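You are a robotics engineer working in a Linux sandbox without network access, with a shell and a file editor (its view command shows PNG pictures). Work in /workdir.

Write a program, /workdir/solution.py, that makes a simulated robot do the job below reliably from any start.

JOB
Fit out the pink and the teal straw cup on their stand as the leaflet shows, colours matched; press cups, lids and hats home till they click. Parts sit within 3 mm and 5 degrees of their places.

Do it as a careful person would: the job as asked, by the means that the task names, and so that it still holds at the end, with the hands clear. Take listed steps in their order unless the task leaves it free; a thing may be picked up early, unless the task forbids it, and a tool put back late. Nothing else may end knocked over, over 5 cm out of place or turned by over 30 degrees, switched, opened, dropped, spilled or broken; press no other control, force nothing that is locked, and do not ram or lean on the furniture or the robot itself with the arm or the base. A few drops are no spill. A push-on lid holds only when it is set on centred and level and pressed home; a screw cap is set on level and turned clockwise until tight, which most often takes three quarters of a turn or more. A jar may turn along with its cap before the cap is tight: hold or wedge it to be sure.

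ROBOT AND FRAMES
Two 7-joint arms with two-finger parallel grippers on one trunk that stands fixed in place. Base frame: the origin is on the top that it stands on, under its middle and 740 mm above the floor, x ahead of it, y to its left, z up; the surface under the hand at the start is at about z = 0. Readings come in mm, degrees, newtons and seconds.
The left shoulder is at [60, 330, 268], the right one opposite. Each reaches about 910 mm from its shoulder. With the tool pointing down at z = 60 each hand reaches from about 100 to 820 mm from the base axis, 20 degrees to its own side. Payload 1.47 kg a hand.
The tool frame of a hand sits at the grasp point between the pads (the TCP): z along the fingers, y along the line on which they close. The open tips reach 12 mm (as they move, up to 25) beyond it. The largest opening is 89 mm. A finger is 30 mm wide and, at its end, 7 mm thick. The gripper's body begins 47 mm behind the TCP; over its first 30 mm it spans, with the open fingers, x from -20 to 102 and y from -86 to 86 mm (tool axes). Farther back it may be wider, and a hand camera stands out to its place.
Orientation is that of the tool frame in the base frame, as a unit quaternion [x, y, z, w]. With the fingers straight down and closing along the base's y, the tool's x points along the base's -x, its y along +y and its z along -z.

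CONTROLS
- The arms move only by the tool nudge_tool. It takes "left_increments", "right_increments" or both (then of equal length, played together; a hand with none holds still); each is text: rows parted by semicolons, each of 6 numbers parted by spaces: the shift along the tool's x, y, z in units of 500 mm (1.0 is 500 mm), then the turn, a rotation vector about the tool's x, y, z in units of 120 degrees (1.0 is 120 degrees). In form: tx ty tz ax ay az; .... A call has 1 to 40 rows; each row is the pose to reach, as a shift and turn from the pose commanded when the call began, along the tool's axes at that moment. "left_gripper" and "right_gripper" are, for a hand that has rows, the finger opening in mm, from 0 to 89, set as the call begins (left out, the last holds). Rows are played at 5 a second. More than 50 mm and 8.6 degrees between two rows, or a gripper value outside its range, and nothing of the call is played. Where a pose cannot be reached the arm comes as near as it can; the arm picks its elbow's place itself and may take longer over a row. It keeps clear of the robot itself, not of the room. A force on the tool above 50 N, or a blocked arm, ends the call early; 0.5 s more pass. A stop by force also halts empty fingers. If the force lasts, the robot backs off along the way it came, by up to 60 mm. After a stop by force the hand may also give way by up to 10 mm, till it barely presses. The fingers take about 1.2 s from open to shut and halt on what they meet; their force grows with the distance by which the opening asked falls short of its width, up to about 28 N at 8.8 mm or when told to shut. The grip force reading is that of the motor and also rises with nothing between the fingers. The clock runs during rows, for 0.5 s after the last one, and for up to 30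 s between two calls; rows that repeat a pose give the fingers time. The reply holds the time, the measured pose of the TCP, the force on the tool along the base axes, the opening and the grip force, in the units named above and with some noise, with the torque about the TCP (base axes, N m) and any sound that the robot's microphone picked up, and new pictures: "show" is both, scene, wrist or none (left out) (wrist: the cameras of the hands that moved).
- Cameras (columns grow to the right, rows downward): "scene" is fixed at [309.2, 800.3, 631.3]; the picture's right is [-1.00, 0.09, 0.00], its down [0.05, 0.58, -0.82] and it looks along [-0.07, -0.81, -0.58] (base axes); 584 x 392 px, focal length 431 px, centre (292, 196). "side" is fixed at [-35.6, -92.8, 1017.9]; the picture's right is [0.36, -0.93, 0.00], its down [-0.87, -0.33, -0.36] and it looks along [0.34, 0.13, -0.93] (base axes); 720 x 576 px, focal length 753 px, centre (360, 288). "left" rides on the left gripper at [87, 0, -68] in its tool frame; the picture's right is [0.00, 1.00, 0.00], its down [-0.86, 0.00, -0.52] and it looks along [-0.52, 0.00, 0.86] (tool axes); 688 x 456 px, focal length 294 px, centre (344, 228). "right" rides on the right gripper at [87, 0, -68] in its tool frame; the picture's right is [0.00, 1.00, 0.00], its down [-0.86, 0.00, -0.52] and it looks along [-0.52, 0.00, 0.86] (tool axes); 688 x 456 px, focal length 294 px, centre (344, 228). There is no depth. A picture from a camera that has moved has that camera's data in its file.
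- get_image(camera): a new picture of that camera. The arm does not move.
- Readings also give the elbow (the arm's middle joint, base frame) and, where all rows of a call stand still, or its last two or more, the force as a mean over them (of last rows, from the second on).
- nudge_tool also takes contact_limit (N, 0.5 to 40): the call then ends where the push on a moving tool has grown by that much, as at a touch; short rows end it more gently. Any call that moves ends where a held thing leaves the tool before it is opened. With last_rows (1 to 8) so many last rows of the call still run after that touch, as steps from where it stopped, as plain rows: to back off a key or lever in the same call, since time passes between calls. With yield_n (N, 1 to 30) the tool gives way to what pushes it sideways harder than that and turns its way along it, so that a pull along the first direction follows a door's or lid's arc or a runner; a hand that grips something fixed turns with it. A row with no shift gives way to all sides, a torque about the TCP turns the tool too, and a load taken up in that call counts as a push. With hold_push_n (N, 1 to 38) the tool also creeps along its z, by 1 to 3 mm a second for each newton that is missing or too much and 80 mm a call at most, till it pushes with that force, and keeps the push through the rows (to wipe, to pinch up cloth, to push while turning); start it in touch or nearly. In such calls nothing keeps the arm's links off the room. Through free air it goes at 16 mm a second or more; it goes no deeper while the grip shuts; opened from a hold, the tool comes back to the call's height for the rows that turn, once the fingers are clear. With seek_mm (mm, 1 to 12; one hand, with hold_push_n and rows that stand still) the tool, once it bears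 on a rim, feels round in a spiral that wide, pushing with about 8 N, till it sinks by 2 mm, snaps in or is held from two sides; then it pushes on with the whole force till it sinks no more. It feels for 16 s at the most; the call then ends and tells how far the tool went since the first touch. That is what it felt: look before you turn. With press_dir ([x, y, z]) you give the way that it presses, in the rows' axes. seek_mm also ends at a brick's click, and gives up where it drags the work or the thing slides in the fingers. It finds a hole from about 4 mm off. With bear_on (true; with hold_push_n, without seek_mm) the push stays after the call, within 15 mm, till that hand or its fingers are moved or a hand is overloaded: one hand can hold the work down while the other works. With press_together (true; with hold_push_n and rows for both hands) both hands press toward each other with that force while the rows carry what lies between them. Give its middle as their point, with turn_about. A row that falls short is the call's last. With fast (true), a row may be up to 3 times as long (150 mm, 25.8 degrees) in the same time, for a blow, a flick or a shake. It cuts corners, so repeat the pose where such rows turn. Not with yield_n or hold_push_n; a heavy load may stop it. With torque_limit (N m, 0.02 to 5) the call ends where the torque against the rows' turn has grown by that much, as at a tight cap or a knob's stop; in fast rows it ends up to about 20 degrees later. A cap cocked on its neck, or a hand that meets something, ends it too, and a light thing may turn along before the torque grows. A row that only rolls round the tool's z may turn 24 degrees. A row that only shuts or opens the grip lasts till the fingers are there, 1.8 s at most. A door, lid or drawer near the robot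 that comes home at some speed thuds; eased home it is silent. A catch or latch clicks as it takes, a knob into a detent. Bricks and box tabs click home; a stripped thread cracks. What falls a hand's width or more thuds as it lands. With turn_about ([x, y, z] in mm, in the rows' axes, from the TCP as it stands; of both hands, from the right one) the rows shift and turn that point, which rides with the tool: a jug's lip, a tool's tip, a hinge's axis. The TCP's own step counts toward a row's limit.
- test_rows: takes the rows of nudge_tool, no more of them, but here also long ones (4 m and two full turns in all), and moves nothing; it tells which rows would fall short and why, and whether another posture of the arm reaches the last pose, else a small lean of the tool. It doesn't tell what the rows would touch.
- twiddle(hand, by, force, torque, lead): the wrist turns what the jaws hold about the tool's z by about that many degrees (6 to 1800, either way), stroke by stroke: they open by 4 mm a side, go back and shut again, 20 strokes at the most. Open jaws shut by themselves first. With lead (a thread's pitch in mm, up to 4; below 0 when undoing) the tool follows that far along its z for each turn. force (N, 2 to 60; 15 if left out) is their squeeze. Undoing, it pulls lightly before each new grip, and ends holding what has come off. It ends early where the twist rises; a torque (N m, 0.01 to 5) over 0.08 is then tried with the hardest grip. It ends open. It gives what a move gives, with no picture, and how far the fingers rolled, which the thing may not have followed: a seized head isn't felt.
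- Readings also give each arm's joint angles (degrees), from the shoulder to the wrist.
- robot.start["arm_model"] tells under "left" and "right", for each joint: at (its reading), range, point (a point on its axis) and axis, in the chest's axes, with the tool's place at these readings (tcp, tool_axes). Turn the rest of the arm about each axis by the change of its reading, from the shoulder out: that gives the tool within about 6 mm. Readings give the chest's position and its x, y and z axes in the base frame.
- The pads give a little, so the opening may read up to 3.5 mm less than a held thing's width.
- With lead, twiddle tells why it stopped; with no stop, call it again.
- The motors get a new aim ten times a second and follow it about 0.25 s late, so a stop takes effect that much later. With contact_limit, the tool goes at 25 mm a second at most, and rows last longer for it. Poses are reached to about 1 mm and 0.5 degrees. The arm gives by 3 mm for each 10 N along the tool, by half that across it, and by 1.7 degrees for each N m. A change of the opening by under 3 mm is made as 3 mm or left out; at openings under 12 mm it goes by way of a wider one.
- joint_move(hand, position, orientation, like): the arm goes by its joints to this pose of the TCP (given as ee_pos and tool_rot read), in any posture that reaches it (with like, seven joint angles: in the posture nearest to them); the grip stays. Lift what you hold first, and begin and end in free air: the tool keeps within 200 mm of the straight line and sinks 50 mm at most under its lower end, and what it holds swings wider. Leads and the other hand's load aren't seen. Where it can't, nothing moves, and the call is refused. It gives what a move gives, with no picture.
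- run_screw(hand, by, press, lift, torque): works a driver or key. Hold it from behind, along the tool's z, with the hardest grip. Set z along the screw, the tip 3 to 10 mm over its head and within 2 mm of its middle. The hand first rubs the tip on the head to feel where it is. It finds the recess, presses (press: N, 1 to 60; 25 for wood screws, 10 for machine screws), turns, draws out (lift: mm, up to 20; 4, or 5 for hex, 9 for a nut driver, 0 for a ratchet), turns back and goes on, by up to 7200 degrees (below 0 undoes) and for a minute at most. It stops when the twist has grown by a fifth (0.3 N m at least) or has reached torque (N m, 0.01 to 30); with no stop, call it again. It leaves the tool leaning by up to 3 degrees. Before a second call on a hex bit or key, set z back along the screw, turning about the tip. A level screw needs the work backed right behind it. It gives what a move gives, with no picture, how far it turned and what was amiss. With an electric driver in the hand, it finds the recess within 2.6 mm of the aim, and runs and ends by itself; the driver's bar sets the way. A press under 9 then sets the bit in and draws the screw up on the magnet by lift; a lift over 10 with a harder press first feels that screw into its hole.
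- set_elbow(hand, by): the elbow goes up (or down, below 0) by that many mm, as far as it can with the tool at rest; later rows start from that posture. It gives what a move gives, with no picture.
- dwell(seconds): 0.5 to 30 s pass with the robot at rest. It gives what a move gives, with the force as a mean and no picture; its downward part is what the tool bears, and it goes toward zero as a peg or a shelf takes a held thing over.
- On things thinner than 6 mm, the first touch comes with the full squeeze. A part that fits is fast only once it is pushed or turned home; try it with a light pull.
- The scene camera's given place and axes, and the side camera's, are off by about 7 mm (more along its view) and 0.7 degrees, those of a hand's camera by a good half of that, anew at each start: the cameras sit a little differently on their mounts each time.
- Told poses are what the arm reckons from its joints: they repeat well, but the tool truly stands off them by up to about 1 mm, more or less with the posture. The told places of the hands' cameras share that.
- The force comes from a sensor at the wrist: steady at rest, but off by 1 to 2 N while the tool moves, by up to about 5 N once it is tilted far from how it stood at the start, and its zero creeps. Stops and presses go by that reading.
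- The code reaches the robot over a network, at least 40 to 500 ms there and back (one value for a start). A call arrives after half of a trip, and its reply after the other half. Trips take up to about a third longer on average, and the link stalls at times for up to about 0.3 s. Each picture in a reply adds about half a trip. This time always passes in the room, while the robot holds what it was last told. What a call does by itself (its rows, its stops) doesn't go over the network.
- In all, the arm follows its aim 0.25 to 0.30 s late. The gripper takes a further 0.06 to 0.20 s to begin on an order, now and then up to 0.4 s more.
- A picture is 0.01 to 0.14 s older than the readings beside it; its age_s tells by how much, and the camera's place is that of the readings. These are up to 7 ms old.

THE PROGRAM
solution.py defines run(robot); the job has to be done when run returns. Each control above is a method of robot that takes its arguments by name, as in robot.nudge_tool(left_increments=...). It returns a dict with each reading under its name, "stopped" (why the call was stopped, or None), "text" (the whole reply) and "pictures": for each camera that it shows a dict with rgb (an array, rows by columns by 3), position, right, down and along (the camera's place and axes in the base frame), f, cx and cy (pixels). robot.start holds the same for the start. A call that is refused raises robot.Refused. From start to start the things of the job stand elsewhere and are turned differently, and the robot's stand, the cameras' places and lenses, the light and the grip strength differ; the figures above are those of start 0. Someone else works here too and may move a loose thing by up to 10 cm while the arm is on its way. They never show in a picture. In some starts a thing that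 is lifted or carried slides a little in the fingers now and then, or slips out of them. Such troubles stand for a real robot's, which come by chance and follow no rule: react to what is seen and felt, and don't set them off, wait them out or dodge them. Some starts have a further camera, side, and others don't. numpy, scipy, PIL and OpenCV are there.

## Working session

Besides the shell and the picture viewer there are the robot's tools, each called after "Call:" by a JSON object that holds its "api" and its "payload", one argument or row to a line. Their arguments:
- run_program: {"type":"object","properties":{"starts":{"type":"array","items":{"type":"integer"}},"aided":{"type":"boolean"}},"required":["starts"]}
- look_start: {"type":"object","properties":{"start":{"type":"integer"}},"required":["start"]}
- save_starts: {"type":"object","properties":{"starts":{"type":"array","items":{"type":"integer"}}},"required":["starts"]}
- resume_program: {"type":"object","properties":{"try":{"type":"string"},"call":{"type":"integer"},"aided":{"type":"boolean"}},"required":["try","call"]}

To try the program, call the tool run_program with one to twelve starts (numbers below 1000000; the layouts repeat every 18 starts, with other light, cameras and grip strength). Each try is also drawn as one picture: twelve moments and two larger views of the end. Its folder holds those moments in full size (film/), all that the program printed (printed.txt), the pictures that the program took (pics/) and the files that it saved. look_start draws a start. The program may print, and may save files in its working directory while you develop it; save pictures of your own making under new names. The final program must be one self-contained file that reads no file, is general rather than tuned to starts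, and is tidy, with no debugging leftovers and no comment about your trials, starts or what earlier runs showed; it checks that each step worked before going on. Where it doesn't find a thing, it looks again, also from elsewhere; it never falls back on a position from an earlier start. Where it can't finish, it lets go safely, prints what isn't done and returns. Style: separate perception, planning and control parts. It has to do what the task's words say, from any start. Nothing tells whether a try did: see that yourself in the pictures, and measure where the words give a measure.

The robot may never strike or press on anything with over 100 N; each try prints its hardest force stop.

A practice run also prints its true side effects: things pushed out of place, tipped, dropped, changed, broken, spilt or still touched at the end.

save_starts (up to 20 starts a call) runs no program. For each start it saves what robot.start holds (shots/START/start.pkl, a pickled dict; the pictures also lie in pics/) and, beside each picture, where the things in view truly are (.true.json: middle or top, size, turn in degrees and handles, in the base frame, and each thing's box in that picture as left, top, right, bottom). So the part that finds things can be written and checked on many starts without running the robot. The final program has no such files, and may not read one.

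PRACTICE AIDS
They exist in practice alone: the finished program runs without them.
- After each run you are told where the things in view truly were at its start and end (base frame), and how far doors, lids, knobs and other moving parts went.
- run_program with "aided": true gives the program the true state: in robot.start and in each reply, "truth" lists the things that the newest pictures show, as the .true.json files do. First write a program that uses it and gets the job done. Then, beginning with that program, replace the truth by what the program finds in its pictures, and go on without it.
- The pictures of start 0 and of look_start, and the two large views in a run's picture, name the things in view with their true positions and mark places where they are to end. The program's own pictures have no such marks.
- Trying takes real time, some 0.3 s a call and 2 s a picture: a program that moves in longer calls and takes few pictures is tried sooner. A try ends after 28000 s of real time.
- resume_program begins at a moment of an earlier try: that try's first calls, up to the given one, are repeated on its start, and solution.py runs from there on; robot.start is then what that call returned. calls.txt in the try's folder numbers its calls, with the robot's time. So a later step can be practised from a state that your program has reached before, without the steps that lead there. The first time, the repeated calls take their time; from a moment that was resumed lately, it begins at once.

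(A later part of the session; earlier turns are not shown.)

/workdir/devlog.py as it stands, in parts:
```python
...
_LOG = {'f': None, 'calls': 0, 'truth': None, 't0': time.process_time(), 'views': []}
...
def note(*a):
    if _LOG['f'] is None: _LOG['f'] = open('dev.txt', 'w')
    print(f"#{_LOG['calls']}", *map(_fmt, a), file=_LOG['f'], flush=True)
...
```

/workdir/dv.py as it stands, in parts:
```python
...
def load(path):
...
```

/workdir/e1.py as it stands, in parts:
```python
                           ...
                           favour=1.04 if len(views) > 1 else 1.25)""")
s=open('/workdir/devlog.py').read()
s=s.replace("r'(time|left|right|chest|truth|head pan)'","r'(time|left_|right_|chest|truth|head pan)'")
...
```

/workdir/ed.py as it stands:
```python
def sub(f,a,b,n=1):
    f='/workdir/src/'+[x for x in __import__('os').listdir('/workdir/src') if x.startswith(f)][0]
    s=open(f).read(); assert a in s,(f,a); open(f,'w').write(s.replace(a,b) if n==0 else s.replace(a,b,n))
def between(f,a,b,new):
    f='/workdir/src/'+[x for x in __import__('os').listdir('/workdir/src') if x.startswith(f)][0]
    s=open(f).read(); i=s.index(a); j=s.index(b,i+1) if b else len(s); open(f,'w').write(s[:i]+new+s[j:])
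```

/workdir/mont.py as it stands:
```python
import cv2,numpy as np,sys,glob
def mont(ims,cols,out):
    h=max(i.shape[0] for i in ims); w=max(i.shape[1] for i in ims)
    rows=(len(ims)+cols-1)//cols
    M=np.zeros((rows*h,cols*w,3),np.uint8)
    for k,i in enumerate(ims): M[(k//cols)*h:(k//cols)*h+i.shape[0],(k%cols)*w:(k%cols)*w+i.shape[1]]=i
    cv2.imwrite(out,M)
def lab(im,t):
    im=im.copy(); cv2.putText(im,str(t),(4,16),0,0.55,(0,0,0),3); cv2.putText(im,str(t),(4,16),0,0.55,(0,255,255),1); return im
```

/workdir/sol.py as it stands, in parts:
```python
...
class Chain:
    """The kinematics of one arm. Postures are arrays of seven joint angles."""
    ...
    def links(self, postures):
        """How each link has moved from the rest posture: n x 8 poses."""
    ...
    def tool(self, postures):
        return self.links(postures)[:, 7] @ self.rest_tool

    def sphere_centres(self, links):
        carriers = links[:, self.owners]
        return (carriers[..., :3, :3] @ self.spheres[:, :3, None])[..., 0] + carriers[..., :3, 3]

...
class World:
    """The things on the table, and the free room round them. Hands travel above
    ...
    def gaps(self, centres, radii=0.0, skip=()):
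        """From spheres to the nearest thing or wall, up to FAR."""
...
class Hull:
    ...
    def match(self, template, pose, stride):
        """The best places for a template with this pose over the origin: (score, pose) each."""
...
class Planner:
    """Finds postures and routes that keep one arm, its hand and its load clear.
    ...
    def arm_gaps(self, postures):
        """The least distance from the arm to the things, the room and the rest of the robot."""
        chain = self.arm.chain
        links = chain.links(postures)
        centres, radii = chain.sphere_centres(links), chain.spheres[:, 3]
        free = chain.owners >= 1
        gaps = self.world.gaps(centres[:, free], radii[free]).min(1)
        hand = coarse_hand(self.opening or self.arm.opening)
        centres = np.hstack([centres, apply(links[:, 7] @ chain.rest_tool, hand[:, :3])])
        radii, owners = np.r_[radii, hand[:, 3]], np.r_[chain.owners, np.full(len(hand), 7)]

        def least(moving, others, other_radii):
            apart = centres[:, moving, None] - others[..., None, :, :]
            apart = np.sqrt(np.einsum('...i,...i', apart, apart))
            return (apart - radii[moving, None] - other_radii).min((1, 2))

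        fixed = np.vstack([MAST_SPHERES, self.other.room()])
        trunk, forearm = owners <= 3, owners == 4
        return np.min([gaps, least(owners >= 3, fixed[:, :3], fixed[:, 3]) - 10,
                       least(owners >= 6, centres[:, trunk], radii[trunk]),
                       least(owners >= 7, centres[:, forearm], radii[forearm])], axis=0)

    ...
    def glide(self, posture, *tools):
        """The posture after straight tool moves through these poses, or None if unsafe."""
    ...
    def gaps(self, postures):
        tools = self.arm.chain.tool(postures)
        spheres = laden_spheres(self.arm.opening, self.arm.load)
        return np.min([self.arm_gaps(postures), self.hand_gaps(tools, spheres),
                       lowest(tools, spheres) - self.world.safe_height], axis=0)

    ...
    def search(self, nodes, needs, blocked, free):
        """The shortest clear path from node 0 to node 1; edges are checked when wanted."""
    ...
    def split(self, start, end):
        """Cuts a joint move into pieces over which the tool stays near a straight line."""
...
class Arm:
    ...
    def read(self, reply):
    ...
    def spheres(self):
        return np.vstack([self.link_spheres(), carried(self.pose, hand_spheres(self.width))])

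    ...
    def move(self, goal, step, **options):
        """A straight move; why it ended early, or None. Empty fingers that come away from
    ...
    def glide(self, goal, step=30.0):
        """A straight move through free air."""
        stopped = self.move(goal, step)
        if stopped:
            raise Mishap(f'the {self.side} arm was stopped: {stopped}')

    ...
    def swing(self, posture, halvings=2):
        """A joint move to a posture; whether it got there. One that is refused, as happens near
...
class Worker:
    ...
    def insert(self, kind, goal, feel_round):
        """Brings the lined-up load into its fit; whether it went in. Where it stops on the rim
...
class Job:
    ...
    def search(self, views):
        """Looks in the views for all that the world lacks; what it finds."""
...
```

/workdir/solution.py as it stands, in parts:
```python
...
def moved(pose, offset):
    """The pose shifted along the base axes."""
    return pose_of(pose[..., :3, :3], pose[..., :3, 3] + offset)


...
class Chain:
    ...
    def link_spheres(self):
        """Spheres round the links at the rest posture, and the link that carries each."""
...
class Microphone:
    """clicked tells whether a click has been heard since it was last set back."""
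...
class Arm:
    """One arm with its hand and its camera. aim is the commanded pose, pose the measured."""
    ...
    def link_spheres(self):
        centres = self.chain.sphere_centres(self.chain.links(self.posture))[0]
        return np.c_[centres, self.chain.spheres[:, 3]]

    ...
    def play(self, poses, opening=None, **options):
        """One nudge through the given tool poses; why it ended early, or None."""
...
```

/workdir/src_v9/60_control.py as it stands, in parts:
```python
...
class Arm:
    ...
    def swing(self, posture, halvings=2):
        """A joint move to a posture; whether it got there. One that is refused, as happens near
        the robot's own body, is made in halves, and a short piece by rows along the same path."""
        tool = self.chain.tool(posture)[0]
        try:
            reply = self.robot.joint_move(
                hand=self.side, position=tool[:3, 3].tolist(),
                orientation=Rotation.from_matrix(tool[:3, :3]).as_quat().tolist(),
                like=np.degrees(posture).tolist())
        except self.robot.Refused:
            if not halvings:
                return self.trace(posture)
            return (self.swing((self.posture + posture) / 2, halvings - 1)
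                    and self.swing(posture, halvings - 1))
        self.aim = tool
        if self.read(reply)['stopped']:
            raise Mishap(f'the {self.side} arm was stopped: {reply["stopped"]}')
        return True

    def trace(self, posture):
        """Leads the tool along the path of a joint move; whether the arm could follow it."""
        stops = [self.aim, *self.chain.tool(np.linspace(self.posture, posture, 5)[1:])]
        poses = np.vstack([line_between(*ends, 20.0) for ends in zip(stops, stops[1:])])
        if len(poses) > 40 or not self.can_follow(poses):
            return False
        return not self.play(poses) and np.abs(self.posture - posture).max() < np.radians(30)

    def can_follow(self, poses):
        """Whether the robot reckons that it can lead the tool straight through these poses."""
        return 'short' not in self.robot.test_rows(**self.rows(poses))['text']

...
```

```bash
cd /workdir; sed -n '205,228p' runs/034_start375/calls.txt | cut -c1-200; ls runs/034_start375/film; grep -n "def nudge_tool\|def __getattr__" -A28 devlog.py | head -70
```

```text
205 420.5 s test_rows
206 422.0 s nudge_tool
207 423.9 s nudge_tool
208 425.0 s dwell
209 427.8 s joint_move
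210 429.2 s nudge_tool
211 430.3 s joint_move
212 431.4 s dwell
213 431.5 s get_image
214 433.6 s nudge_tool
215 436.7 s joint_move
216 438.1 s joint_move
217 438.2 s test_rows
218 439.9 s nudge_tool
219 441.8 s nudge_tool
220 442.9 s dwell
221 445.7 s joint_move
222 447.2 s nudge_tool
223 448.3 s dwell
224 448.4 s get_image
225 450.5 s joint_move
226 452.2 s nudge_tool
227 454.2 s nudge_tool
228 455.5 s nudge_tool
00_0s.png
01_68s.png
02_91s.png
03_145s.png
04_224s.png
05_297s.png
06_431s.png
07_532s.png
08_752s.png
09_1027s.png
10_1141s.png
11_1273s.png
35:    def __getattr__(s, name):
36-        def call(**k):
37-            try: r = getattr(s.robot, name)(**k)
38-            except s.Refused as e:
39-                _LOG['calls'] += 1; note('REFUSED', name, k.get('hand'), np.round(k.get('position', 0)), np.round(k.get('like', 0)), 'from', s.__dict__.get('last', {}).get(f"{k.get('hand')}_joint angles"), str(e)[:30]); raise
40-            _LOG['calls'] += 1
41-            if 'left_joint angles' in r: s.last = r
42-            if r.get('truth') is not None: _LOG['truth'] = r['truth']
43-            args = {a: (f'{b.count(";")+1} rows to {[round(float(x)*m,1) for x,m in zip(b.split(";")[-1].split(),(500,)*3+(120,)*3)]}' if 'increments' in a else b) for a, b in k.items() if a not in ('orientation', 'like', 'position')}
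44-            side = k.get('hand') or next((a.split('_')[0] for a in k if 'increments' in a), None) or s.__dict__.get('side'); s.side = side
45-            extra = [l for l in r['text'].split('\n') if not re.match(r'(time|left_|right_|chest|truth|head pan)', l)]
46-            print(f"#{_LOG['calls']}", name, args, *([r['time']] + [r[f'{side}_{n}'] for n in ('ee_pos', 'contact_force', 'ft_torque', 'gripper_width', 'grasp_force') + (('joint angles',) if name == 'joint_move' else ())] if side and 'time' in r else []), 'STOP ' + r['stopped'] if r['stopped'] else '', extra if name != 'get_image' else '', file=s.f, flush=True)
47-            return r
48-        return call
49-
50-def guarded(f):
51-    import traceback
52-    try: f()
53-    except Exception as e:
54-        note(traceback.format_exc()); print('EXC', repr(e)[:150])
55-    note('END cpu', round(time.process_time()))
56-    return True
57-def note_trace():
58-    import traceback; note('FAILED', traceback.format_exc())
```

```bash
cd /workdir; cp solution.py sol_034.py; cat > xelb.py <<'E'

def run(robot):
    mic = Microphone(); arm = Arm(robot, 'right', mic)
    def show(tag, r=None):
        s = arm.link_spheres()
        print(tag, np.degrees(arm.posture).round(1), arm.pose[:3, 3].round(), 'ymin', (s[:, 1] - s[:, 3]).min().round(), 'xmin', (s[:, 0] - s[:, 3]).min().round(), r)
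    print(np.degrees([arm.chain.low, arm.chain.high]).round())
    show('start')
    for k in range(8):
        r = arm.play([moved(arm.aim, -Z * 6)]); show(k, r)
        if r: break
        s = arm.link_spheres()
        if (s[:, 1] - s[:, 3]).min() < -478: break
E
./build.sh xelb.py; cat build.sh
```

```text
#!/bin/bash
# build.sh -> dev build (sol.py = solution.py, with logging); build.sh final -> solution.py without #DEV lines
cd /workdir
if [ "$1" = final ]; then cat src/*.py | grep -v '#DEV' > solution.py; cp solution.py final.py
else cat src/*.py devlog.py > sol.py; cat sol.py "$@" > solution.py; fi
```

Call:
{"api": "resume_program", "payload": {
  "try": "034_start375",
  "call": 206
}}

```text
start 375: the program ran to its end; ended at 422 s after 1 calls; force stops 0; side effects: sc cup teal is still touched; picture: runs/035_start375/film.png
truly, at the start (base frame, mm): white cup stand middle [336.0, 60.0, 13.0], turned -177.0 degrees; pink cup boot middle [231.0, -74.0, 21.0], turned -12.0 degrees; pink handle ring middle [413.0, -120.0, 40.0], turned -90.0 degrees; pink straw middle [418.0, -260.0, 91.0], turned -90.0 degrees; snowflake charm middle [238.0, -170.0, 21.0], turned -90.0 degrees; teal cup boot middle [231.0, 279.0, 21.0], turned -53.0 degrees; teal handle ring middle [419.0, 328.0, 40.0], turned -91.0 degrees; teal straw middle [426.0, 467.0, 91.0], turned -91.0 degrees; snowflake charm middle [245.0, 380.0, 21.0], turned -91.0 degrees; pink glitter cup middle [360.0, -234.0, 35.0], turned 68.0 degrees; pink cup lid middle [315.0, -96.0, 17.0], turned 82.0 degrees; pink straw hat middle [315.0, -34.0, 7.0], turned 134.0 degrees; teal glitter cup middle [364.0, 457.0, 35.0], turned 160.0 degrees; teal cup lid middle [329.0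, 349.0, 17.0], turned -91.0 degrees; teal straw hat middle [219.0, 431.0, 15.0], turned 160.0 degrees; leaflet middle [589.0, 148.0, 133.0], turned -89.0 degrees
truly, at the end (base frame, mm): white cup stand middle [336.0, 60.0, 13.0], turned -177.0 degrees; pink cup boot middle [404.0, 63.0, 29.0], turned 7.0 degrees; pink handle ring middle [413.0, -120.0, 40.0], turned -90.0 degrees; pink straw middle [418.0, -260.0, 91.0], turned -90.0 degrees; snowflake charm middle [238.0, -170.0, 21.0], turned -90.0 degrees; teal cup boot middle [269.0, 56.0, 29.0], turned -65.0 degrees; teal handle ring middle [419.0, 328.0, 40.0], turned -91.0 degrees; teal straw middle [426.0, 467.0, 91.0], turned -91.0 degrees; snowflake charm middle [245.0, 380.0, 21.0], turned -91.0 degrees; pink glitter cup middle [404.0, 63.0, 78.0], turned 25.0 degrees; pink cup lid middle [315.0, -96.0, 17.0], turned 82.0 degrees; pink straw hat middle [315.0, -34.0, 7.0], turned 134.0 degrees; teal glitter cup middle [268.0, 56.0, 117.0], turned -16.0 degrees; teal cup lid middle [329.0, 349.0, 17.0], turned -91.0 degrees; teal straw hat middle [219.0, 431.0, 15.0], turned 160.0 degrees; pink parts board middle [328.0, -170.0, 32.0], turned -90.0 degrees
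[[-175. -116. -175.   -3. -175.  -95. -175.]
 [ 175.  118.  175.  181.  175.  178.  175.]]
start [  8.2 -59.2  28.6 174.   81.2  64.7 138.3] [233. -63. 196.] ymin -456.0 xmin -222.0 None
0 [ 14.3 -55.9  24.6 174.6  80.   58.6 138.1] [232. -63. 191.] ymin -479.0 xmin -208.0 None
```

```bash
cd /workdir; cat > xelb.py <<'E'

def run(robot):
    mic = Microphone(); arm = Arm(robot, 'left', mic); other = Arm(robot, 'right', mic)
    world = World(); world.right_wall = -600; world.safe_height = 170
    pl = Planner(world, arm, other); ch = arm.chain; rng = np.random.default_rng(int(robot.start['left_ee_pos'][0] * 10))
    f = open('drift.txt', 'w'); n = 0
    home = arm.posture.copy()
    while n < 70:
        q = np.radians([rng.uniform(-20, 50), rng.uniform(-65, -10), rng.uniform(-40, 40), rng.uniform(125, 176), rng.uniform(-100, 100), rng.uniform(-20, 120), rng.uniform(-150, 150)])
        T = ch.tool(q)[0]
        if pl.gaps(q[None])[0] < 20 or T[2, 2] > -0.1 or T[2, 3] < 215 or T[0, 3] < 120 or T[1, 3] < 120: continue
        goal = moved(T, -Z * 30); pred = pl.glide(q, goal)
        if pred is None: continue
        route = pl.route(q, (0, 10))
        if not route: continue
        n += 1
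        try:
            traced = []
            tr = arm.trace; arm.trace = lambda p: (traced.append(1), tr(p))[1]
            ok = all(arm.swing(p) for p in route); arm.trace = tr
            if not ok: print('no', np.degrees(q).round(), file=f, flush=True); continue
            q0 = arm.posture.copy(); pred = pl.glide(q0, goal)
            if pred is None: continue
            r = arm.move(goal, 15)
            c = ch.sphere_centres(ch.links(np.array([pred, arm.posture])))
            print('q', np.degrees(q0).round().tolist(), 'traced', len(traced), 'selfgap', pl.arm_gaps(q0[None]).round(), 'drift', np.linalg.norm(c[0] - c[1], axis=1).max().round(), np.degrees(arm.posture - pred).round().tolist(), r, file=f, flush=True)
            arm.move(T, 15)
        except Mishap as e: print(e, file=f, flush=True)
E
./build.sh xelb.py
```

```text
(no output)
```

Call:
{"api": "run_program", "payload": {
  "starts": [3,4]
}}

```text
start 3: the program ran to its end; ended at 455 s after 227 calls; force stops 0; side effects: none; picture: runs/036_start3/film.png
truly, at the start (base frame, mm): white cup stand middle [289.0, 3.0, 13.0], turned 173.0 degrees; pink cup boot middle [243.0, -195.0, 21.0], turned -90.0 degrees; pink handle ring middle [413.0, -220.0, 40.0], turned -90.0 degrees; pink straw middle [418.0, -360.0, 91.0], turned -90.0 degrees; snowflake charm middle [238.0, -270.0, 21.0], turned -90.0 degrees; teal cup boot middle [225.0, 256.0, 21.0], turned -103.0 degrees; teal handle ring middle [320.0, 180.0, 31.0], turned -17.0 degrees; teal straw middle [434.0, 376.0, 91.0], turned -103.0 degrees; snowflake charm middle [238.0, 330.0, 21.0], turned -103.0 degrees; pink glitter cup middle [329.0, -304.0, 35.0], turned -8.0 degrees; pink cup lid middle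 [329.0, -218.0, 17.0], turned 11.0 degrees; pink straw hat middle [238.0, -345.0, 22.0], turned -90.0 degrees; teal glitter cup middle [322.0, 364.0, 35.0], turned -47.0 degrees; teal cup lid middle [314.0, 281.0, 17.0], turned -103.0 degrees; teal straw hat middle [374.0, 283.0, 15.0], turned -162.0 degrees; teal parts board middle [325.0, 309.0, 32.0], turned -103.0 degrees
truly, at the end (base frame, mm): white cup stand middle [289.0, 3.0, 13.0], turned 173.0 degrees; pink cup boot middle [243.0, -195.0, 21.0], turned -90.0 degrees; pink handle ring middle [413.0, -220.0, 40.0], turned -90.0 degrees; pink straw middle [418.0, -360.0, 91.0], turned -90.0 degrees; snowflake charm middle [238.0, -270.0, 21.0], turned -90.0 degrees; teal cup boot middle [225.0, 256.0, 21.0], turned -103.0 degrees; teal handle ring middle [320.0, 180.0, 31.0], turned -17.0 degrees; teal straw middle [434.0, 376.0, 91.0], turned -103.0 degrees; snowflake charm middle [238.0, 330.0, 21.0], turned -103.0 degrees; pink glitter cup middle [329.0, -304.0, 35.0], turned -8.0 degrees; pink cup lid middle [329.0, -218.0, 17.0], turned 11.0 degrees; pink straw hat middle [238.0, -345.0, 22.0], turned -90.0 degrees; teal glitter cup middle [322.0, 364.0, 35.0], turned -47.0 degrees; teal cup lid middle [314.0, 281.0, 17.0], turned -103.0 degrees; teal straw hat middle [374.0, 283.0, 15.0], turned -162.0 degrees; leaflet middle [592.0, -103.0, 133.0], turned -84.0 degrees

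start 4: the program ran to its end; ended at 413 s after 228 calls; force stops 0; side effects: none; picture: runs/036_start4/film.png
truly, at the start (base frame, mm): white cup stand middle [286.0, 5.0, 13.0], turned 104.0 degrees; pink cup boot middle [428.0, -166.0, 21.0], turned -73.0 degrees; pink handle ring middle [435.0, -255.0, 21.0], turned -174.0 degrees; pink straw middle [418.0, -360.0, 91.0], turned -90.0 degrees; snowflake charm middle [238.0, -270.0, 21.0], turned -90.0 degrees; teal cup boot middle [244.0, 204.0, 21.0], turned -90.0 degrees; teal handle ring middle [414.0, 229.0, 40.0], turned -90.0 degrees; teal straw middle [419.0, 369.0, 91.0], turned -90.0 degrees; snowflake charm middle [239.0, 279.0, 21.0], turned -90.0 degrees; pink glitter cup middle [333.0, -345.0, 66.0], turned -90.0 degrees; pink cup lid middle [326.0, -274.0, 17.0], turned -90.0 degrees; pink straw hat middle [269.0, -327.0, 15.0], turned -103.0 degrees; teal glitter cup middle [358.0, 356.0, 35.0], turned -108.0 degrees; teal cup lid middle [324.0, 249.0, 17.0], turned -90.0 degrees; teal straw hat middle [239.0, 354.0, 22.0], turned -90.0 degrees; pink parts board middle [328.0, -270.0, 32.0], turned -90.0 degrees
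truly, at the end (base frame, mm): white cup stand middle [286.0, 5.0, 13.0], turned 104.0 degrees; pink cup boot middle [428.0, -166.0, 21.0], turned -73.0 degrees; pink handle ring middle [435.0, -255.0, 21.0], turned -174.0 degrees; pink straw middle [418.0, -360.0, 91.0], turned -90.0 degrees; snowflake charm middle [238.0, -270.0, 21.0], turned -90.0 degrees; teal cup boot middle [244.0, 204.0, 21.0], turned -90.0 degrees; teal handle ring middle [414.0, 229.0, 40.0], turned -90.0 degrees; teal straw middle [419.0, 369.0, 91.0], turned -90.0 degrees; snowflake charm middle [239.0, 279.0, 21.0], turned -90.0 degrees; pink glitter cup middle [333.0, -345.0, 66.0], turned -90.0 degrees; pink cup lid middle [326.0, -274.0, 17.0], turned -90.0 degrees; pink straw hat middle [269.0, -327.0, 15.0], turned -103.0 degrees; teal glitter cup middle [358.0, 356.0, 35.0], turned -108.0 degrees; teal cup lid middle [324.0, 249.0, 17.0], turned -90.0 degrees; teal straw hat middle [239.0, 354.0, 22.0], turned -90.0 degrees; pink parts board middle [328.0, -270.0, 32.0], turned -90.0 degrees
```

```bash
cd /workdir; ./build.sh; cat runs/036*/drift.txt | python3 -c "
import sys,re
L=[l for l in sys.stdin]
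print([l for l in L if not l.startswith('q')])
R=[(eval(re.search(r'q (\[.*?\])',l)[1]),float(re.search(r'drift (\S+)',l)[1]),l) for l in L if l.startswith('q')]
R.sort(key=lambda r:r[0][3])
for a in range(125,180,5):
    d=[r[1] for r in R if a<=r[0][3]<a+5]; print(a,len(d),sorted(d))
for r in R:
    if r[1]>6: print(r[2].strip().replace('.0',''))
"
```

```text
[]
125 14 [1.0, 1.0, 1.0, 1.0, 1.0, 1.0, 1.0, 1.0, 1.0, 1.0, 1.0, 1.0, 2.0, 2.0]
130 13 [1.0, 1.0, 1.0, 1.0, 1.0, 1.0, 1.0, 1.0, 2.0, 2.0, 2.0, 2.0, 3.0]
135 14 [1.0, 1.0, 1.0, 1.0, 1.0, 1.0, 1.0, 1.0, 1.0, 1.0, 1.0, 2.0, 2.0, 3.0]
140 11 [0.0, 1.0, 1.0, 1.0, 1.0, 1.0, 1.0, 1.0, 1.0, 2.0, 2.0]
145 20 [1.0, 1.0, 1.0, 1.0, 1.0, 1.0, 1.0, 1.0, 1.0, 1.0, 2.0, 2.0, 2.0, 2.0, 2.0, 2.0, 3.0, 3.0, 6.0, 6.0]
150 21 [0.0, 0.0, 1.0, 1.0, 1.0, 1.0, 1.0, 1.0, 1.0, 2.0, 2.0, 2.0, 2.0, 2.0, 2.0, 2.0, 2.0, 2.0, 2.0, 2.0, 3.0]
155 21 [1.0, 1.0, 1.0, 1.0, 1.0, 1.0, 1.0, 1.0, 1.0, 1.0, 1.0, 1.0, 1.0, 2.0, 2.0, 2.0, 2.0, 2.0, 2.0, 3.0, 4.0]
160 10 [0.0, 1.0, 1.0, 1.0, 2.0, 2.0, 2.0, 3.0, 7.0, 8.0]
165 10 [1.0, 1.0, 1.0, 1.0, 1.0, 1.0, 2.0, 2.0, 2.0, 2.0]
170 2 [1.0, 2.0]
175 0 []
q [12, -38, -29, 161, 58, -7, 138] traced 0 selfgap [50.] drift 8 [-2, 1, 0, 1, -5, 1, 5] None
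q [-16, -58, -33, 162, 87, 7, 12] traced 0 selfgap [50.] drift 7 [-1, 1, 1, 0, 0, 1, 0] None
```

```bash
cd /workdir; cat > tw2.py <<'E'
from dv import *
import pickle,re,collections
st=pickle.load(open(sorted(glob.glob('shots/*/start.pkl'))[0],'rb'))
CH={s:Chain(st['arm_model'][s],st['chest position'],s) for s in ('left','right')}
A={s:[] for s in CH};R={s:[] for s in CH}
for d in sorted(glob.glob('runs/0[23]*_start*')):
    try: txt=open(d+'/replies.txt').read(); dv=open(d+'/dev.txt').read()
    except FileNotFoundError: continue
    for m in re.finditer(r"joint_move \{'hand': '(\w+)'\}.*? (\[[^\[\]]*\])  \[",txt):
        q=eval(m[2])
        if len(q)==7: A[m[1]].append(q)
    for m in re.finditer(r"#(\d+) REFUSED joint_move (\w+) \[.*?\] (\[.*?\])",dv): R[m[2]].append((d[5:],int(m[1]),eval(m[3])))
def gap5(ch,q):
    c=ch.sphere_centres(ch.links(np.radians(q))); r=ch.spheres[:,3]
    a=np.flatnonzero(ch.owners==5); b=np.flatnonzero(ch.owners<=3)
    return (np.linalg.norm(c[:,a,None]-c[:,None,b],axis=-1)-r[a,None]-r[b]).min(2)
for s,ch in CH.items():
    g=gap5(ch,A[s]); print(s,len(g),'accepted percentiles',np.percentile(g,[0,0.1,0.5,2,10],axis=0).round().tolist())
    seen=set()
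    for run,c,q in R[s]:
        if tuple(np.round(np.array(q)/3)) in seen: continue
        seen.add(tuple(np.round(np.array(q)/3))); T=ch.tool(np.radians(q))[0]
        if q[3]>158: print('  ',run,c,np.array(q,int),gap5(ch,[q])[0].round(),T[:3,3].round())
E
python3 tw2.py; grep -c "every row is in reach" runs/03[34]*/replies.txt | head -3; grep -h -B1 -E "^#[0-9]+ test_rows" runs/0{28,30,33,34}*/replies.txt | grep -c joint_move
```

```text
left 3312 accepted percentiles [[36.0, 20.0, 10.0, 22.0], [49.0, 37.0, 27.0, 40.0], [66.0, 60.0, 63.0, 75.0], [79.0, 92.0, 108.0, 119.0], [90.0, 128.0, 158.0, 179.0]]
   023_start128 605 [-37  65  90 159 168  80 117] [63. 63. 79. 86.] [324. -97. 299.]
right 3242 accepted percentiles [[41.0, 17.0, 5.0, 19.0], [47.0, 31.0, 25.0, 35.0], [66.0, 55.0, 55.0, 66.0], [79.0, 79.0, 89.0, 99.0], [88.0, 123.0, 152.0, 172.0]]
   029_start205 686 [ -48  -37   49  174   84  120 -155] [ 33.  -9. -23.  -9.] [196. -86. 219.]
   030_start213 355 [  7 -60  30 174  82  66 138] [43. 12.  1. 12.] [231. -62. 196.]
   030_start214 448 [ 31 -68  61 167  73  40 154] [46.  9. -2. 11.] [149.  13. 195.]
   030_start214 470 [ 24 -61  61 165  77  37 144] [52. 14.  2. 16.] [179.  17. 188.]
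   030_start214 476 [ 29 -63  60 166  74  37 149] [50. 13.  2. 15.] [160.  17. 193.]
   030_start214 506 [  9 -95  60 177  81  66 143] [ 16. -27. -39. -23.] [249. -92. 184.]
   030_start214 509 [  5 -89  58 171  71  72 144] [ 35.  -0. -10.   2.] [229. -92. 168.]
   030_start215 313 [ 10 -61  60 169  66  31 163] [40.  7. -0. 11.] [291. -70. 185.]
   034_start370 504 [ -23  -17   30  174  101  104 -158] [ 43.   4. -16.  -1.] [254. -57. 239.]
   034_start376 305 [  9 -94  60 177  82  65 143] [ 16. -28. -41. -24.] [250. -90. 184.]
runs/033_start360/replies.txt:14
runs/033_start361/replies.txt:10
runs/033_start362/replies.txt:14
9
```

```bash
cd /workdir; cat > /tmp/e.py <<'E'
import sys; sys.path.insert(0,'/workdir')
from ed import *
sub('50','least(owners >= 6, centres[:, trunk], radii[trunk])','least(owners >= 5, centres[:, trunk], radii[trunk])')
E
python3 /tmp/e.py; python3 - <<'E'
import re,glob
for d in sorted(glob.glob('/workdir/runs/0[23]*_start*')):
    try: L=open(d+'/replies.txt').read().splitlines(); dv=open(d+'/dev.txt').read()
    except FileNotFoundError: continue
    ref={int(m[1]):m[0] for m in re.finditer(r"#(\d+) REFUSED joint_move .*?from",dv)}
    for l in L:
        m=re.match(r'#(\d+) test_rows',l)
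        if m and int(m[1])-1 in ref: print(d[14:],ref[int(m[1])-1][:110].replace('.0',''),l.split('}')[-1][:70])
E
```

```text
023_start128 #609 REFUSED joint_move left [328, -95, 301] [-37, 65, 90, 159, 168, 80, 117] from   ['every row is in reach']
029_start205 #690 REFUSED joint_move right [193, -85, 220] [-48, -37, 49, 174, 84, 120, -155] from   ['every row is in reach']
030_start213 #359 REFUSED joint_move right [232, -63, 197] [7, -60, 30, 174, 82, 66, 138] from   ['every row is in reach']
030_start214 #452 REFUSED joint_move right [147, 14, 194] [31, -68, 61, 167, 73, 40, 154] from   ['every row is in reach']
030_start214 #472 REFUSED joint_move right [180, 17, 190] [24, -61, 61, 165, 77, 37, 144] from   ['every row is in reach']
030_start214 #476 REFUSED joint_move right [163, 16, 193] [29, -63, 60, 166, 74, 37, 149] from   ['every row is in reach']
030_start214 #479 REFUSED joint_move right [147, 14, 195] [31, -68, 61, 167, 73, 40, 154] from   ['every row is in reach']
030_start214 #509 REFUSED joint_move right [229, -91, 167] [5, -89, 58, 171, 71, 72, 144] from   ['every row is in reach']
030_start215 #317 REFUSED joint_move right [291, -67, 185] [10, -61, 60, 169, 66, 31, 163] from   ["right hand would fall short: row 4 (row 4: the arm would meet the 
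034_start370 #508 REFUSED joint_move right [257, -60, 241] [-23, -17, 30, 174, 101, 104, -158] from   ['every row is in reach']
034_start375 #207 REFUSED joint_move right [232, -63, 197] [6, -60, 30, 174, 82, 67, 138] from   ['every row is in reach']
034_start375 #222 REFUSED joint_move right [232, -63, 197] [6, -60, 30, 174, 82, 67, 138] from   ['every row is in reach']
034_start376 #309 REFUSED joint_move right [250, -89, 185] [9, -94, 60, 177, 82, 65, 143] from   ["right hand would fall short: row 4 (row 4: the arm would meet the 
```

```bash
cd /workdir; python3 - <<'E'
import re,glob,collections
for d in sorted(glob.glob('/workdir/runs/0[23]*_start*')):
    try: dv=open(d+'/dev.txt').read()
    except FileNotFoundError: continue
    c=collections.Counter((m[1],m[2].replace('.0','')) for m in re.finditer(r"REFUSED joint_move (\w+) \[.*?\] (\[.*?\])",dv))
    if c: print(d[14:],[(k[0][0],k[1],n) for k,n in c.items()],dv.count('no way: refused'))
E
```

```text
020_start133 [('r', '[29, -4, 6, 129, 70, 14, 68]', 1), ('l', '[-35, -4, 3, 130, -54, 5, -62]', 2)] 0
023_start126 [('r', '[25, -25, 25, 142, -79, 3, 110]', 2)] 0
023_start128 [('r', '[84, -23, -32, 138, 37, 20, -98]', 1), ('l', '[57, -18, 3, 141, 40, 8, -89]', 1), ('r', '[-31, -20, 48, 134, -76, 2, 37]', 2), ('l', '[2, -12, 33, 128, -81, 3, -127]', 2), ('l', '[-37, 65, 90, 159, 168, 80, 117]', 3)] 0
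023_start131 [('l', '[-40, -25, 40, 140, -74, 2, 79]', 2), ('r', '[25, 14, 34, 145, 3, -52, -9]', 1)] 0
023_start133 [('r', '[-10, -20, 48, 135, -76, 3, -87]', 2), ('l', '[-14, 4, 35, 117, -64, -4, 43]', 1)] 0
023_start134 [('r', '[42, -22, -11, 140, 82, 2, -127]', 1), ('r', '[34, -22, -24, 152, 119, 17, -35]', 1)] 0
023_start138 [('r', '[-18, -4, 40, 122, -50, 6, 7]', 2), ('l', '[-22, -14, 49, 131, -81, 3, 80]', 2)] 0
023_start141 [('l', '[-18, -23, 31, 139, 94, -8, -18]', 1), ('l', '[-19, -23, 30, 129, 49, 41, 34]', 1), ('l', '[39, -27, -12, 146, 83, 3, 109]', 2)] 0
023_start143 [('l', '[42, -17, -11, 135, 82, 3, -116]', 1), ('r', '[17, 0, 32, 135, 85, -11, 27]', 1), ('r', '[11, 2, 29, 119, 55, 48, 86]', 1)] 0
028_start181 [('l', '[-38, -22, 47, 135, -75, 2, 46]', 2)] 0
028_start184 [('l', '[0, -10, 30, 131, 84, 15, -21]', 2), ('r', '[71, -26, -26, 143, 77, 6, 77]', 2), ('l', '[70, -32, -25, 147, 75, 5, 94]', 2), ('r', '[4, -10, -0, 154, 73, 84, -144]', 1), ('l', '[44, -30, -13, 147, 82, 3, 105]', 2), ('l', '[60, -14, -33, 145, 106, 28, -40]', 1)] 0
028_start186 [('r', '[-10, -21, 27, 140, -78, -1, 56]', 2), ('l', '[49, -22, -2, 142, 88, 2, 94]', 2)] 0
028_start189 [('l', '[52, -6, -3, 139, 50, 14, -19]', 1), ('l', '[3, -27, 4, 144, -96, -4, 81]', 2), ('l', '[2, -19, 2, 132, -34, 45, 54]', 1)] 0
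028_start190 [('r', '[3, -2, 40, 147, -32, -28, 22]', 1), ('l', '[-22, -35, 31, 147, -71, 5, 52]', 2), ('l', '[-22, -9, 30, 129, 104, 19, 15]', 1)] 0
028_start191 [('l', '[23, -12, 10, 142, 92, 0, -7]', 2), ('l', '[24, -11, -1, 138, 49, 67, 59]', 1), ('r', '[63, -26, -11, 145, 83, 4, 94]', 2), ('l', '[70, -24, -28, 142, 76, 1, 107]', 2)] 0
028_start194 [('l', '[-10, -21, 47, 135, -75, 2, 33]', 2)] 0
028_start196 [('l', '[-32, -24, 46, 137, -72, 3, 105]', 2), ('l', '[-16, 34, 61, 98, 8, 91, 56]', 1)] 0
029_start200 [('r', '[84, -23, -33, 138, 38, 20, -98]', 1), ('l', '[57, -17, 4, 140, 40, 8, -89]', 1)] 0
029_start205 [('r', '[-48, -37, 49, 174, 84, 120, -155]', 3)] 0
030_start211 [('r', '[45, -19, -11, 139, 83, -0, 116]', 2), ('r', '[44, -8, -0, 124, 8, 59, 119]', 1)] 0
030_start213 [('r', '[7, -60, 30, 174, 82, 66, 138]', 3)] 0
030_start214 [('r', '[31, -68, 61, 167, 73, 40, 154]', 6), ('r', '[24, -61, 61, 165, 77, 37, 144]', 2), ('r', '[29, -63, 60, 166, 74, 37, 149]', 1), ('r', '[9, -95, 60, 177, 81, 66, 143]', 2), ('r', '[5, -89, 58, 171, 71, 72, 144]', 1)] 1
030_start215 [('r', '[10, -61, 60, 169, 66, 31, 163]', 3)] 1
033_start360 [('l', '[-41, -9, 58, 128, 41, 90, 42]', 1)] 0
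033_start362 [('r', '[83, -23, -32, 138, 38, 20, -98]', 1), ('l', '[42, -21, 12, 122, 20, 37, -63]', 1), ('l', '[38, -23, 12, 129, 58, 13, -80]', 1), ('l', '[-29, 55, 79, 158, 165, 88, 127]', 1)] 0
033_start367 [('l', '[-15, 15, 58, 113, -38, 15, 47]', 1)] 0
033_start368 [('r', '[35, -22, -24, 153, 118, 17, -34]', 1)] 0
033_start371 [('l', '[80, -14, -18, 134, 16, 22, 171]', 1)] 0
034_start370 [('r', '[-23, -17, 30, 174, 101, 104, -158]', 3), ('r', '[-3, 14, 32, 111, 70, 78, -121]', 1)] 0
034_start375 [('r', '[6, -60, 30, 174, 82, 67, 138]', 6)] 0
034_start376 [('r', '[9, -94, 60, 177, 82, 65, 143]', 3)] 1
034_start377 [('r', '[8, -17, 36, 139, 57, 19, 55]', 2)] 0
034_start379 [('l', '[35, -16, -27, 142, -38, 16, 69]', 2)] 0
```

```bash
cd /workdir; cat > /tmp/e.py <<'E'
import sys; sys.path.insert(0,'/workdir')
from ed import *
between('60','    def trace(self, posture):','    def can_follow','')
sub('60','''        """A joint move to a posture; whether it got there. One that is refused, as happens near
        the robot's own body, is made in halves, and a short piece by rows along the same path."""''','''        """A joint move to a posture; whether it got there. One that is refused is tried in
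        halves."""''')
sub('60','''            if not halvings:
                return self.trace(posture)
            return (self.swing((self.posture + posture) / 2, halvings - 1)
''','''            return (halvings > 0 and self.swing((self.posture + posture) / 2, halvings - 1)
''')
E
python3 /tmp/e.py; sed -n '/def swing/,/def can_follow/p' src/60_control.py
python3 - <<'E'
import re
s=open('/workdir/devlog.py').read()
s=s.replace("+ (('joint angles',) if name == 'joint_move' else ())","+ ('joint angles',)")
s=s.replace("            return r\n        return call","            if 'leant' in r['text']: note('LEANT', extra); print('LEANT', _LOG['calls'], [l for l in extra if 'leant' in l])\n            return r\n        return call")
open('/workdir/devlog.py','w').write(s)
E
./build.sh; cat > tw3.py <<'E'
from dv import *
import pickle,re,sys
st=pickle.load(open(sorted(glob.glob('shots/*/start.pkl'))[0],'rb'))
ch=Chain(st['arm_model']['right'],st['chest position'],'right')
for d in sorted(sum([glob.glob(f'runs/{p}_start*') for p in sys.argv[1:]],[])):
    txt=open(d+'/replies.txt').read(); dv=open(d+'/dev.txt').read()
    w=re.search(r'wall (\S+) (\S+)',dv)
    if not w: continue
    A=[];C=[]
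    for m in re.finditer(r"#(\d+) \w+ \{'(?:hand': 'right|right_incr).*? (\[(?:-?[\d.]+, ){6}-?[\d.]+\])",txt): A.append(eval(m[2])); C.append(int(m[1]))
    c=ch.sphere_centres(ch.links(np.radians(A))); y=(c[...,1]-ch.spheres[:,3]).min(1); k=np.argsort(y)[:3]
    print(d[5:],int(d.split('start')[1])%18,'wall',w[1],w[2],'ymin',y[k].round(),np.array(C)[k])
E
python3 tw3.py 028 033 034
```

```text
    def swing(self, posture, halvings=2):
        """A joint move to a posture; whether it got there. One that is refused is tried in
        halves."""
        tool = self.chain.tool(posture)[0]
        try:
            reply = self.robot.joint_move(
                hand=self.side, position=tool[:3, 3].tolist(),
                orientation=Rotation.from_matrix(tool[:3, :3]).as_quat().tolist(),
                like=np.degrees(posture).tolist())
        except self.robot.Refused:
            return (halvings > 0 and self.swing((self.posture + posture) / 2, halvings - 1)
                    and self.swing(posture, halvings - 1))
        self.aim = tool
        if self.read(reply)['stopped']:
            raise Mishap(f'the {self.side} arm was stopped: {reply["stopped"]}')
        return True

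    def can_follow(self, poses):
033_start360 0 wall -552.0 -485.0 ymin [-491. -469. -450.] [350  13 466]
033_start361 1 wall -550.0 -485.0 ymin [-502. -500. -487.] [ 60  59 121]
033_start362 2 wall -650.0 -617.9774884212792 ymin [-588. -575. -572.] [126 121 533]
033_start365 5 wall -500.0 -485.0 ymin [-469. -450. -443.] [ 10 288  85]
033_start366 6 wall -600.0 -592.1407570507645 ymin [-546. -536. -527.] [ 81 129 130]
033_start367 7 wall -550.0 -485.0 ymin [-469. -462. -456.] [ 11 710 557]
033_start368 8 wall -652.0 -606.6626660875073 ymin [-603. -599. -584.] [263 245 141]
033_start371 11 wall -600.0 -564.0405247532974 ymin [-546. -535. -532.] [ 27 200 105]
033_start373 13 wall -600.0 -578.1471045028243 ymin [-555. -546. -539.] [104  27 199]
034_start363 3 wall -602.0 -544.162223971269 ymin [-538. -537. -534.] [605 324 118]
034_start364 4 wall -600.0 -526.5685808954736 ymin [-561. -557. -538.] [524 215 563]
034_start369 9 wall -552.0 -511.04615093504464 ymin [-491. -489. -470.] [ 27  13 105]
034_start370 10 wall -500.0 -485.0 ymin [-469. -463. -440.] [ 13 445 108]
034_start372 12 wall -600.0 -535.801171565103 ymin [-548. -547. -537.] [ 29 265 259]
034_start374 14 wall -650.0 -635.1119840647792 ymin [-575. -548. -545.] [ 39 562 561]
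034_start375 15 wall -500.0 -485.0 ymin [-469. -467. -463.] [ 11  28 104]
034_start376 16 wall -552.0 -520.1065048898881 ymin [-505. -494. -492.] [ 29 569 331]
034_start377 17 wall -550.0 -485.0 ymin [-463. -457. -449.] [267 302 610]
034_start379 1 wall -552.0 -516.710880337652 ymin [-488. -481. -472.] [ 16 636 532]
```

```bash
cd /workdir; awk -F'[# ]' '$2>=222 && $2<=272' runs/034_start377/dev.txt | grep -v " still " | cut -c1-260; echo; awk -F'[# ]' '$2>=270 && $2<=385' runs/034_start363/dev.txt | grep -v -E " still <(cup|lid|hat|straw|charm|stand|boot)" | cut -c1-220
```

```text
#227 held [-0.14, -0.5, 1.07, -0.63, -0.18, 1.69] [0.42/333] true [404.0, 126.0, 176.0] t0 y78.0
#235 held [-0.04, 0.81, 1.28, -0.17, 0.15, -0.11] [0.44/458] true [404.0, 125.0, 138.0] t0 y78.0
#235 lineup <ringp [404.2, 126.6, 138.9] t0.3 h-97> true [404.0, 125.0, 138.0] t0 y78.0 [0.41/460] [0.57/790] [0.51/602] <cupp [406.7, 126.5, 78.4] t0.4 h69> true [407.0, 126.0, 78.0] t0 y-18.0
#238 felt 0.4
#244 result <ringp [406.8, 126.1, 99.9] t0.2 h-101> true [407.0, 126.0, 100.0] t0 y79.0 off [-0.03, -0.35, -0.5, -0.47, -0.02, -5.34] [0.52/407]
#244 TROUBLE Mishap('the ring does not sit right')
#245 === GRASP <ringp [406.8, 126.1, 99.9] t0.2 h-101>  cost 3.1 w57.9 open76 lean 0/0 grip [0.0, -0.0, 67.3] cpu 213
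#264 held [-0.0, -0.09, 0.45, -0.51, 0.07, 0.03] [0.55/339] true [407.0, 127.0, 175.0] t0 y84.0
#271 held [-0.08, 0.28, 0.22, -0.63, 0.06, -0.09] [0.59/494] true [407.0, 127.0, 136.0] t0 y84.0
#271 lineup <ringp [407.2, 127.1, 136.7] t0.5 h-96> true [407.0, 127.0, 136.0] t0 y84.0 [0.58/493] [0.73/674] [0.49/622] <cupp [406.6, 126.3, 78.5] t0.2 h69> true [407.0, 126.0, 78.0] t0 y-18.0

#270 result <ringp [357.4, -3.2, 100.1] t0.2 h173> true [358.0, -4.0, 100.0] t0 y-7.0 off [-0.01, 0.48, -0.17, -0.21, 0.45, 0.09] [0.57/415]
#271 === GRASP <ringt [318.6, 176.3, 31.8] t5.3 h161>  cost 2.6 w57.9 open76 lean 5/0 grip [0.0, -0.0, 67.3] cpu 282
#276 still <ringt [318.6, 176.3, 31.8] t5.3 h161> <ringt [319.0, 180.4, 31.1] t5.8 h163> [0.50/285]
#280 still <ringt [319.0, 180.4, 32.2] t5.8 h163> <ringt [318.4, 180.8, 30.9] t6.4 h163> [0.49/339]
#280 still <ringt [318.4, 180.8, 32.6] t6.4 h163> <ringt [318.4, 180.7, 30.8] t6.4 h163> [0.49/621]
#280 TROUBLE Mishap('the ring has moved')
#280 === GRASP <ringt [318.4, 180.7, 32.7] t6.4 h163>  cost 2.1 w57.9 open76 lean 6/0 grip [0.0, -0.0, 67.3] cpu 284
#284 still <ringt [318.4, 180.7, 32.7] t6.4 h163> <ringt [319.2, 180.5, 31.5] t5.6 h163> [0.48/297]
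#288 still <ringt [319.2, 180.5, 32.1] t5.6 h163> <ringt [318.0, 180.7, 30.7] t6.7 h163> [0.52/327]
#288 still <ringt [318.0, 180.7, 32.9] t6.7 h163> <ringt [318.3, 180.6, 30.8] t6.4 h163> [0.50/626]
#294 TROUBLE Mishap('the ring slipped out of the fingers')
#306 in place? <ringt [226.6, 9.0, 97.9] t0.9 h-44> true [358.0, -4.0, 100.0] t0 y-7.0 [0.06/375] False
#333 search [('ring', 7)] <ringt [301.3, 191.6, 18.4] t50.5 h168>
#333 strays
#333 === GRASP <ringt [301.3, 191.6, 19.8] t50.5 h168>  cost 13.4 w8.4 open26 lean 10/60 grip [21.9, 52.0, 36.4] cpu 306
#337 still <ringt [301.3, 191.6, 19.8] t50.5 h168> <ringt [300.0, 192.8, 19.5] t50.7 h168> [0.77/170]
#341 still <ringt [300.0, 192.8, 19.9] t50.7 h168> <ringt [300.4, 193.3, 19.6] t49.5 h169> [0.41/221]
#341 still <ringt [300.4, 193.3, 20.9] t49.5 h169> <ringt [300.3, 193.2, 19.6] t50.2 h169> [0.55/404]
#348 TROUBLE Mishap('the fingers shut to 11 mm on the ring')
#348 === GRASP <ringt [300.3, 193.2, 20.6] t50.2 h169>  cost 11.4 w57.9 open76 lean 45/8 grip [3.8, -0.0, 71.3] cpu 316
#354 still <ringt [300.3, 193.2, 20.6] t50.2 h169> <ringt [300.9, 193.1, 20.3] t49.3 h166> [0.56/246]
#358 still <ringt [300.9, 193.1, 20.4] t49.3 h166> <ringt [300.7, 192.6, 20.3] t51.8 h166> [0.43/316]
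#358 still <ringt [300.7, 192.6, 20.3] t51.8 h166> <ringt [300.8, 193.3, 20.0] t49.7 h166> [0.48/567]
#369 held [-0.82, 0.01, -1.09, 0.08, 0.79, -0.29] [0.40/333] true [223.0, 10.0, 174.0] t1 y174.0
#375 held [-0.68, -0.56, -1.13, -0.01, 0.62, -0.23] [0.44/461] true [223.0, 10.0, 136.0] t1 y174.0
#375 lineup <ringt [223.1, 10.0, 136.4] t0.7 h-7> true [223.0, 10.0, 136.0] t1 y174.0 [0.43/460] [0.62/653] [0.48/590] <cupt [222.4, 10.7, 78.4] t0.2 h-126> true [222.0, 10.0, 78.0] t0 y66.0
#378 felt -0.4
#384 result <ringt [222.7, 11.0, 99.9] t0.6 h-6> true [223.0, 10.0, 100.0] t0 y174.0 off [-0.0, 0.74, -0.64, 0.51, 0.33, 0.5] [0.46/404]
```

```bash
cd /workdir; cat > tyaw.py <<'E'
import re,glob,sys,numpy as np,pickle
def wr(a,p): return (a+p/2)%p-p/2
S={'ring':[],'charm':[]}
for d in sorted(sum([glob.glob(f'runs/{p}_start*') for p in sys.argv[1:]],[])):
    dv=open(d+'/dev.txt').read(); V=pickle.load(open(d+'/views.pkl','rb'))
    st=[t for v in V for t in v['truth'] or [] if 'stand' in t['name']]
    if not st: continue
    sy=st[-1]['yaw']
    for m in re.finditer(r'#(\d+) result <(ring|handles|charm)\S* (\[.*?\]) .*? true (\[.*?\]) t(\d+) y(\S+) off (\[.*?\]) \[(\S+)/',dv):
        k='charm' if m[2]=='charm' else 'ring'; p=60 if k=='charm' else 180
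        pos=np.array(eval(m[4]))
        if np.linalg.norm(pos-eval(m[3]))>8: continue
        last=[t for v in V for t in v['truth'] or [] if t['name'].split()[-1]==k and np.linalg.norm(np.array(t['centre'])-pos)<8][-1]
        e,t,f=eval(m[7])[5],wr(float(m[6])-sy,p),wr(last['yaw']-sy,p); S[k].append((e,t,f))
        if max(abs(e),abs(t),abs(f))>=2.5: print(d[5:],m[1],k,'est',e,'true',t,'final',f,m[8])
for k,v in S.items():
    v=np.array(v); print(k,len(v),'rms est/true/final',np.sqrt((v**2).mean(0)).round(2),'est-true',np.std(v[:,0]-v[:,1]).round(2))
E
python3 tyaw.py 023 028 033 034
```

```text
028_start190 286 ring est -0.19 true -10.0 final -10.0 0.32
033_start365 495 charm est -2.62 true -3.0 final -3.0 0.57
034_start364 519 charm est -2.43 true -2.0 final -3.0 0.70
034_start370 293 ring est -2.62 true -2.0 final -3.0 0.32
034_start377 244 ring est -5.34 true -5.0 final 0.0 0.52
034_start377 315 ring est 3.09 true 3.0 final 3.0 0.46
ring 72 rms est/true/final [0.83 1.45 1.44] est-true 1.23
charm 68 rms est/true/final [0.77 0.83 0.95] est-true 0.39
```

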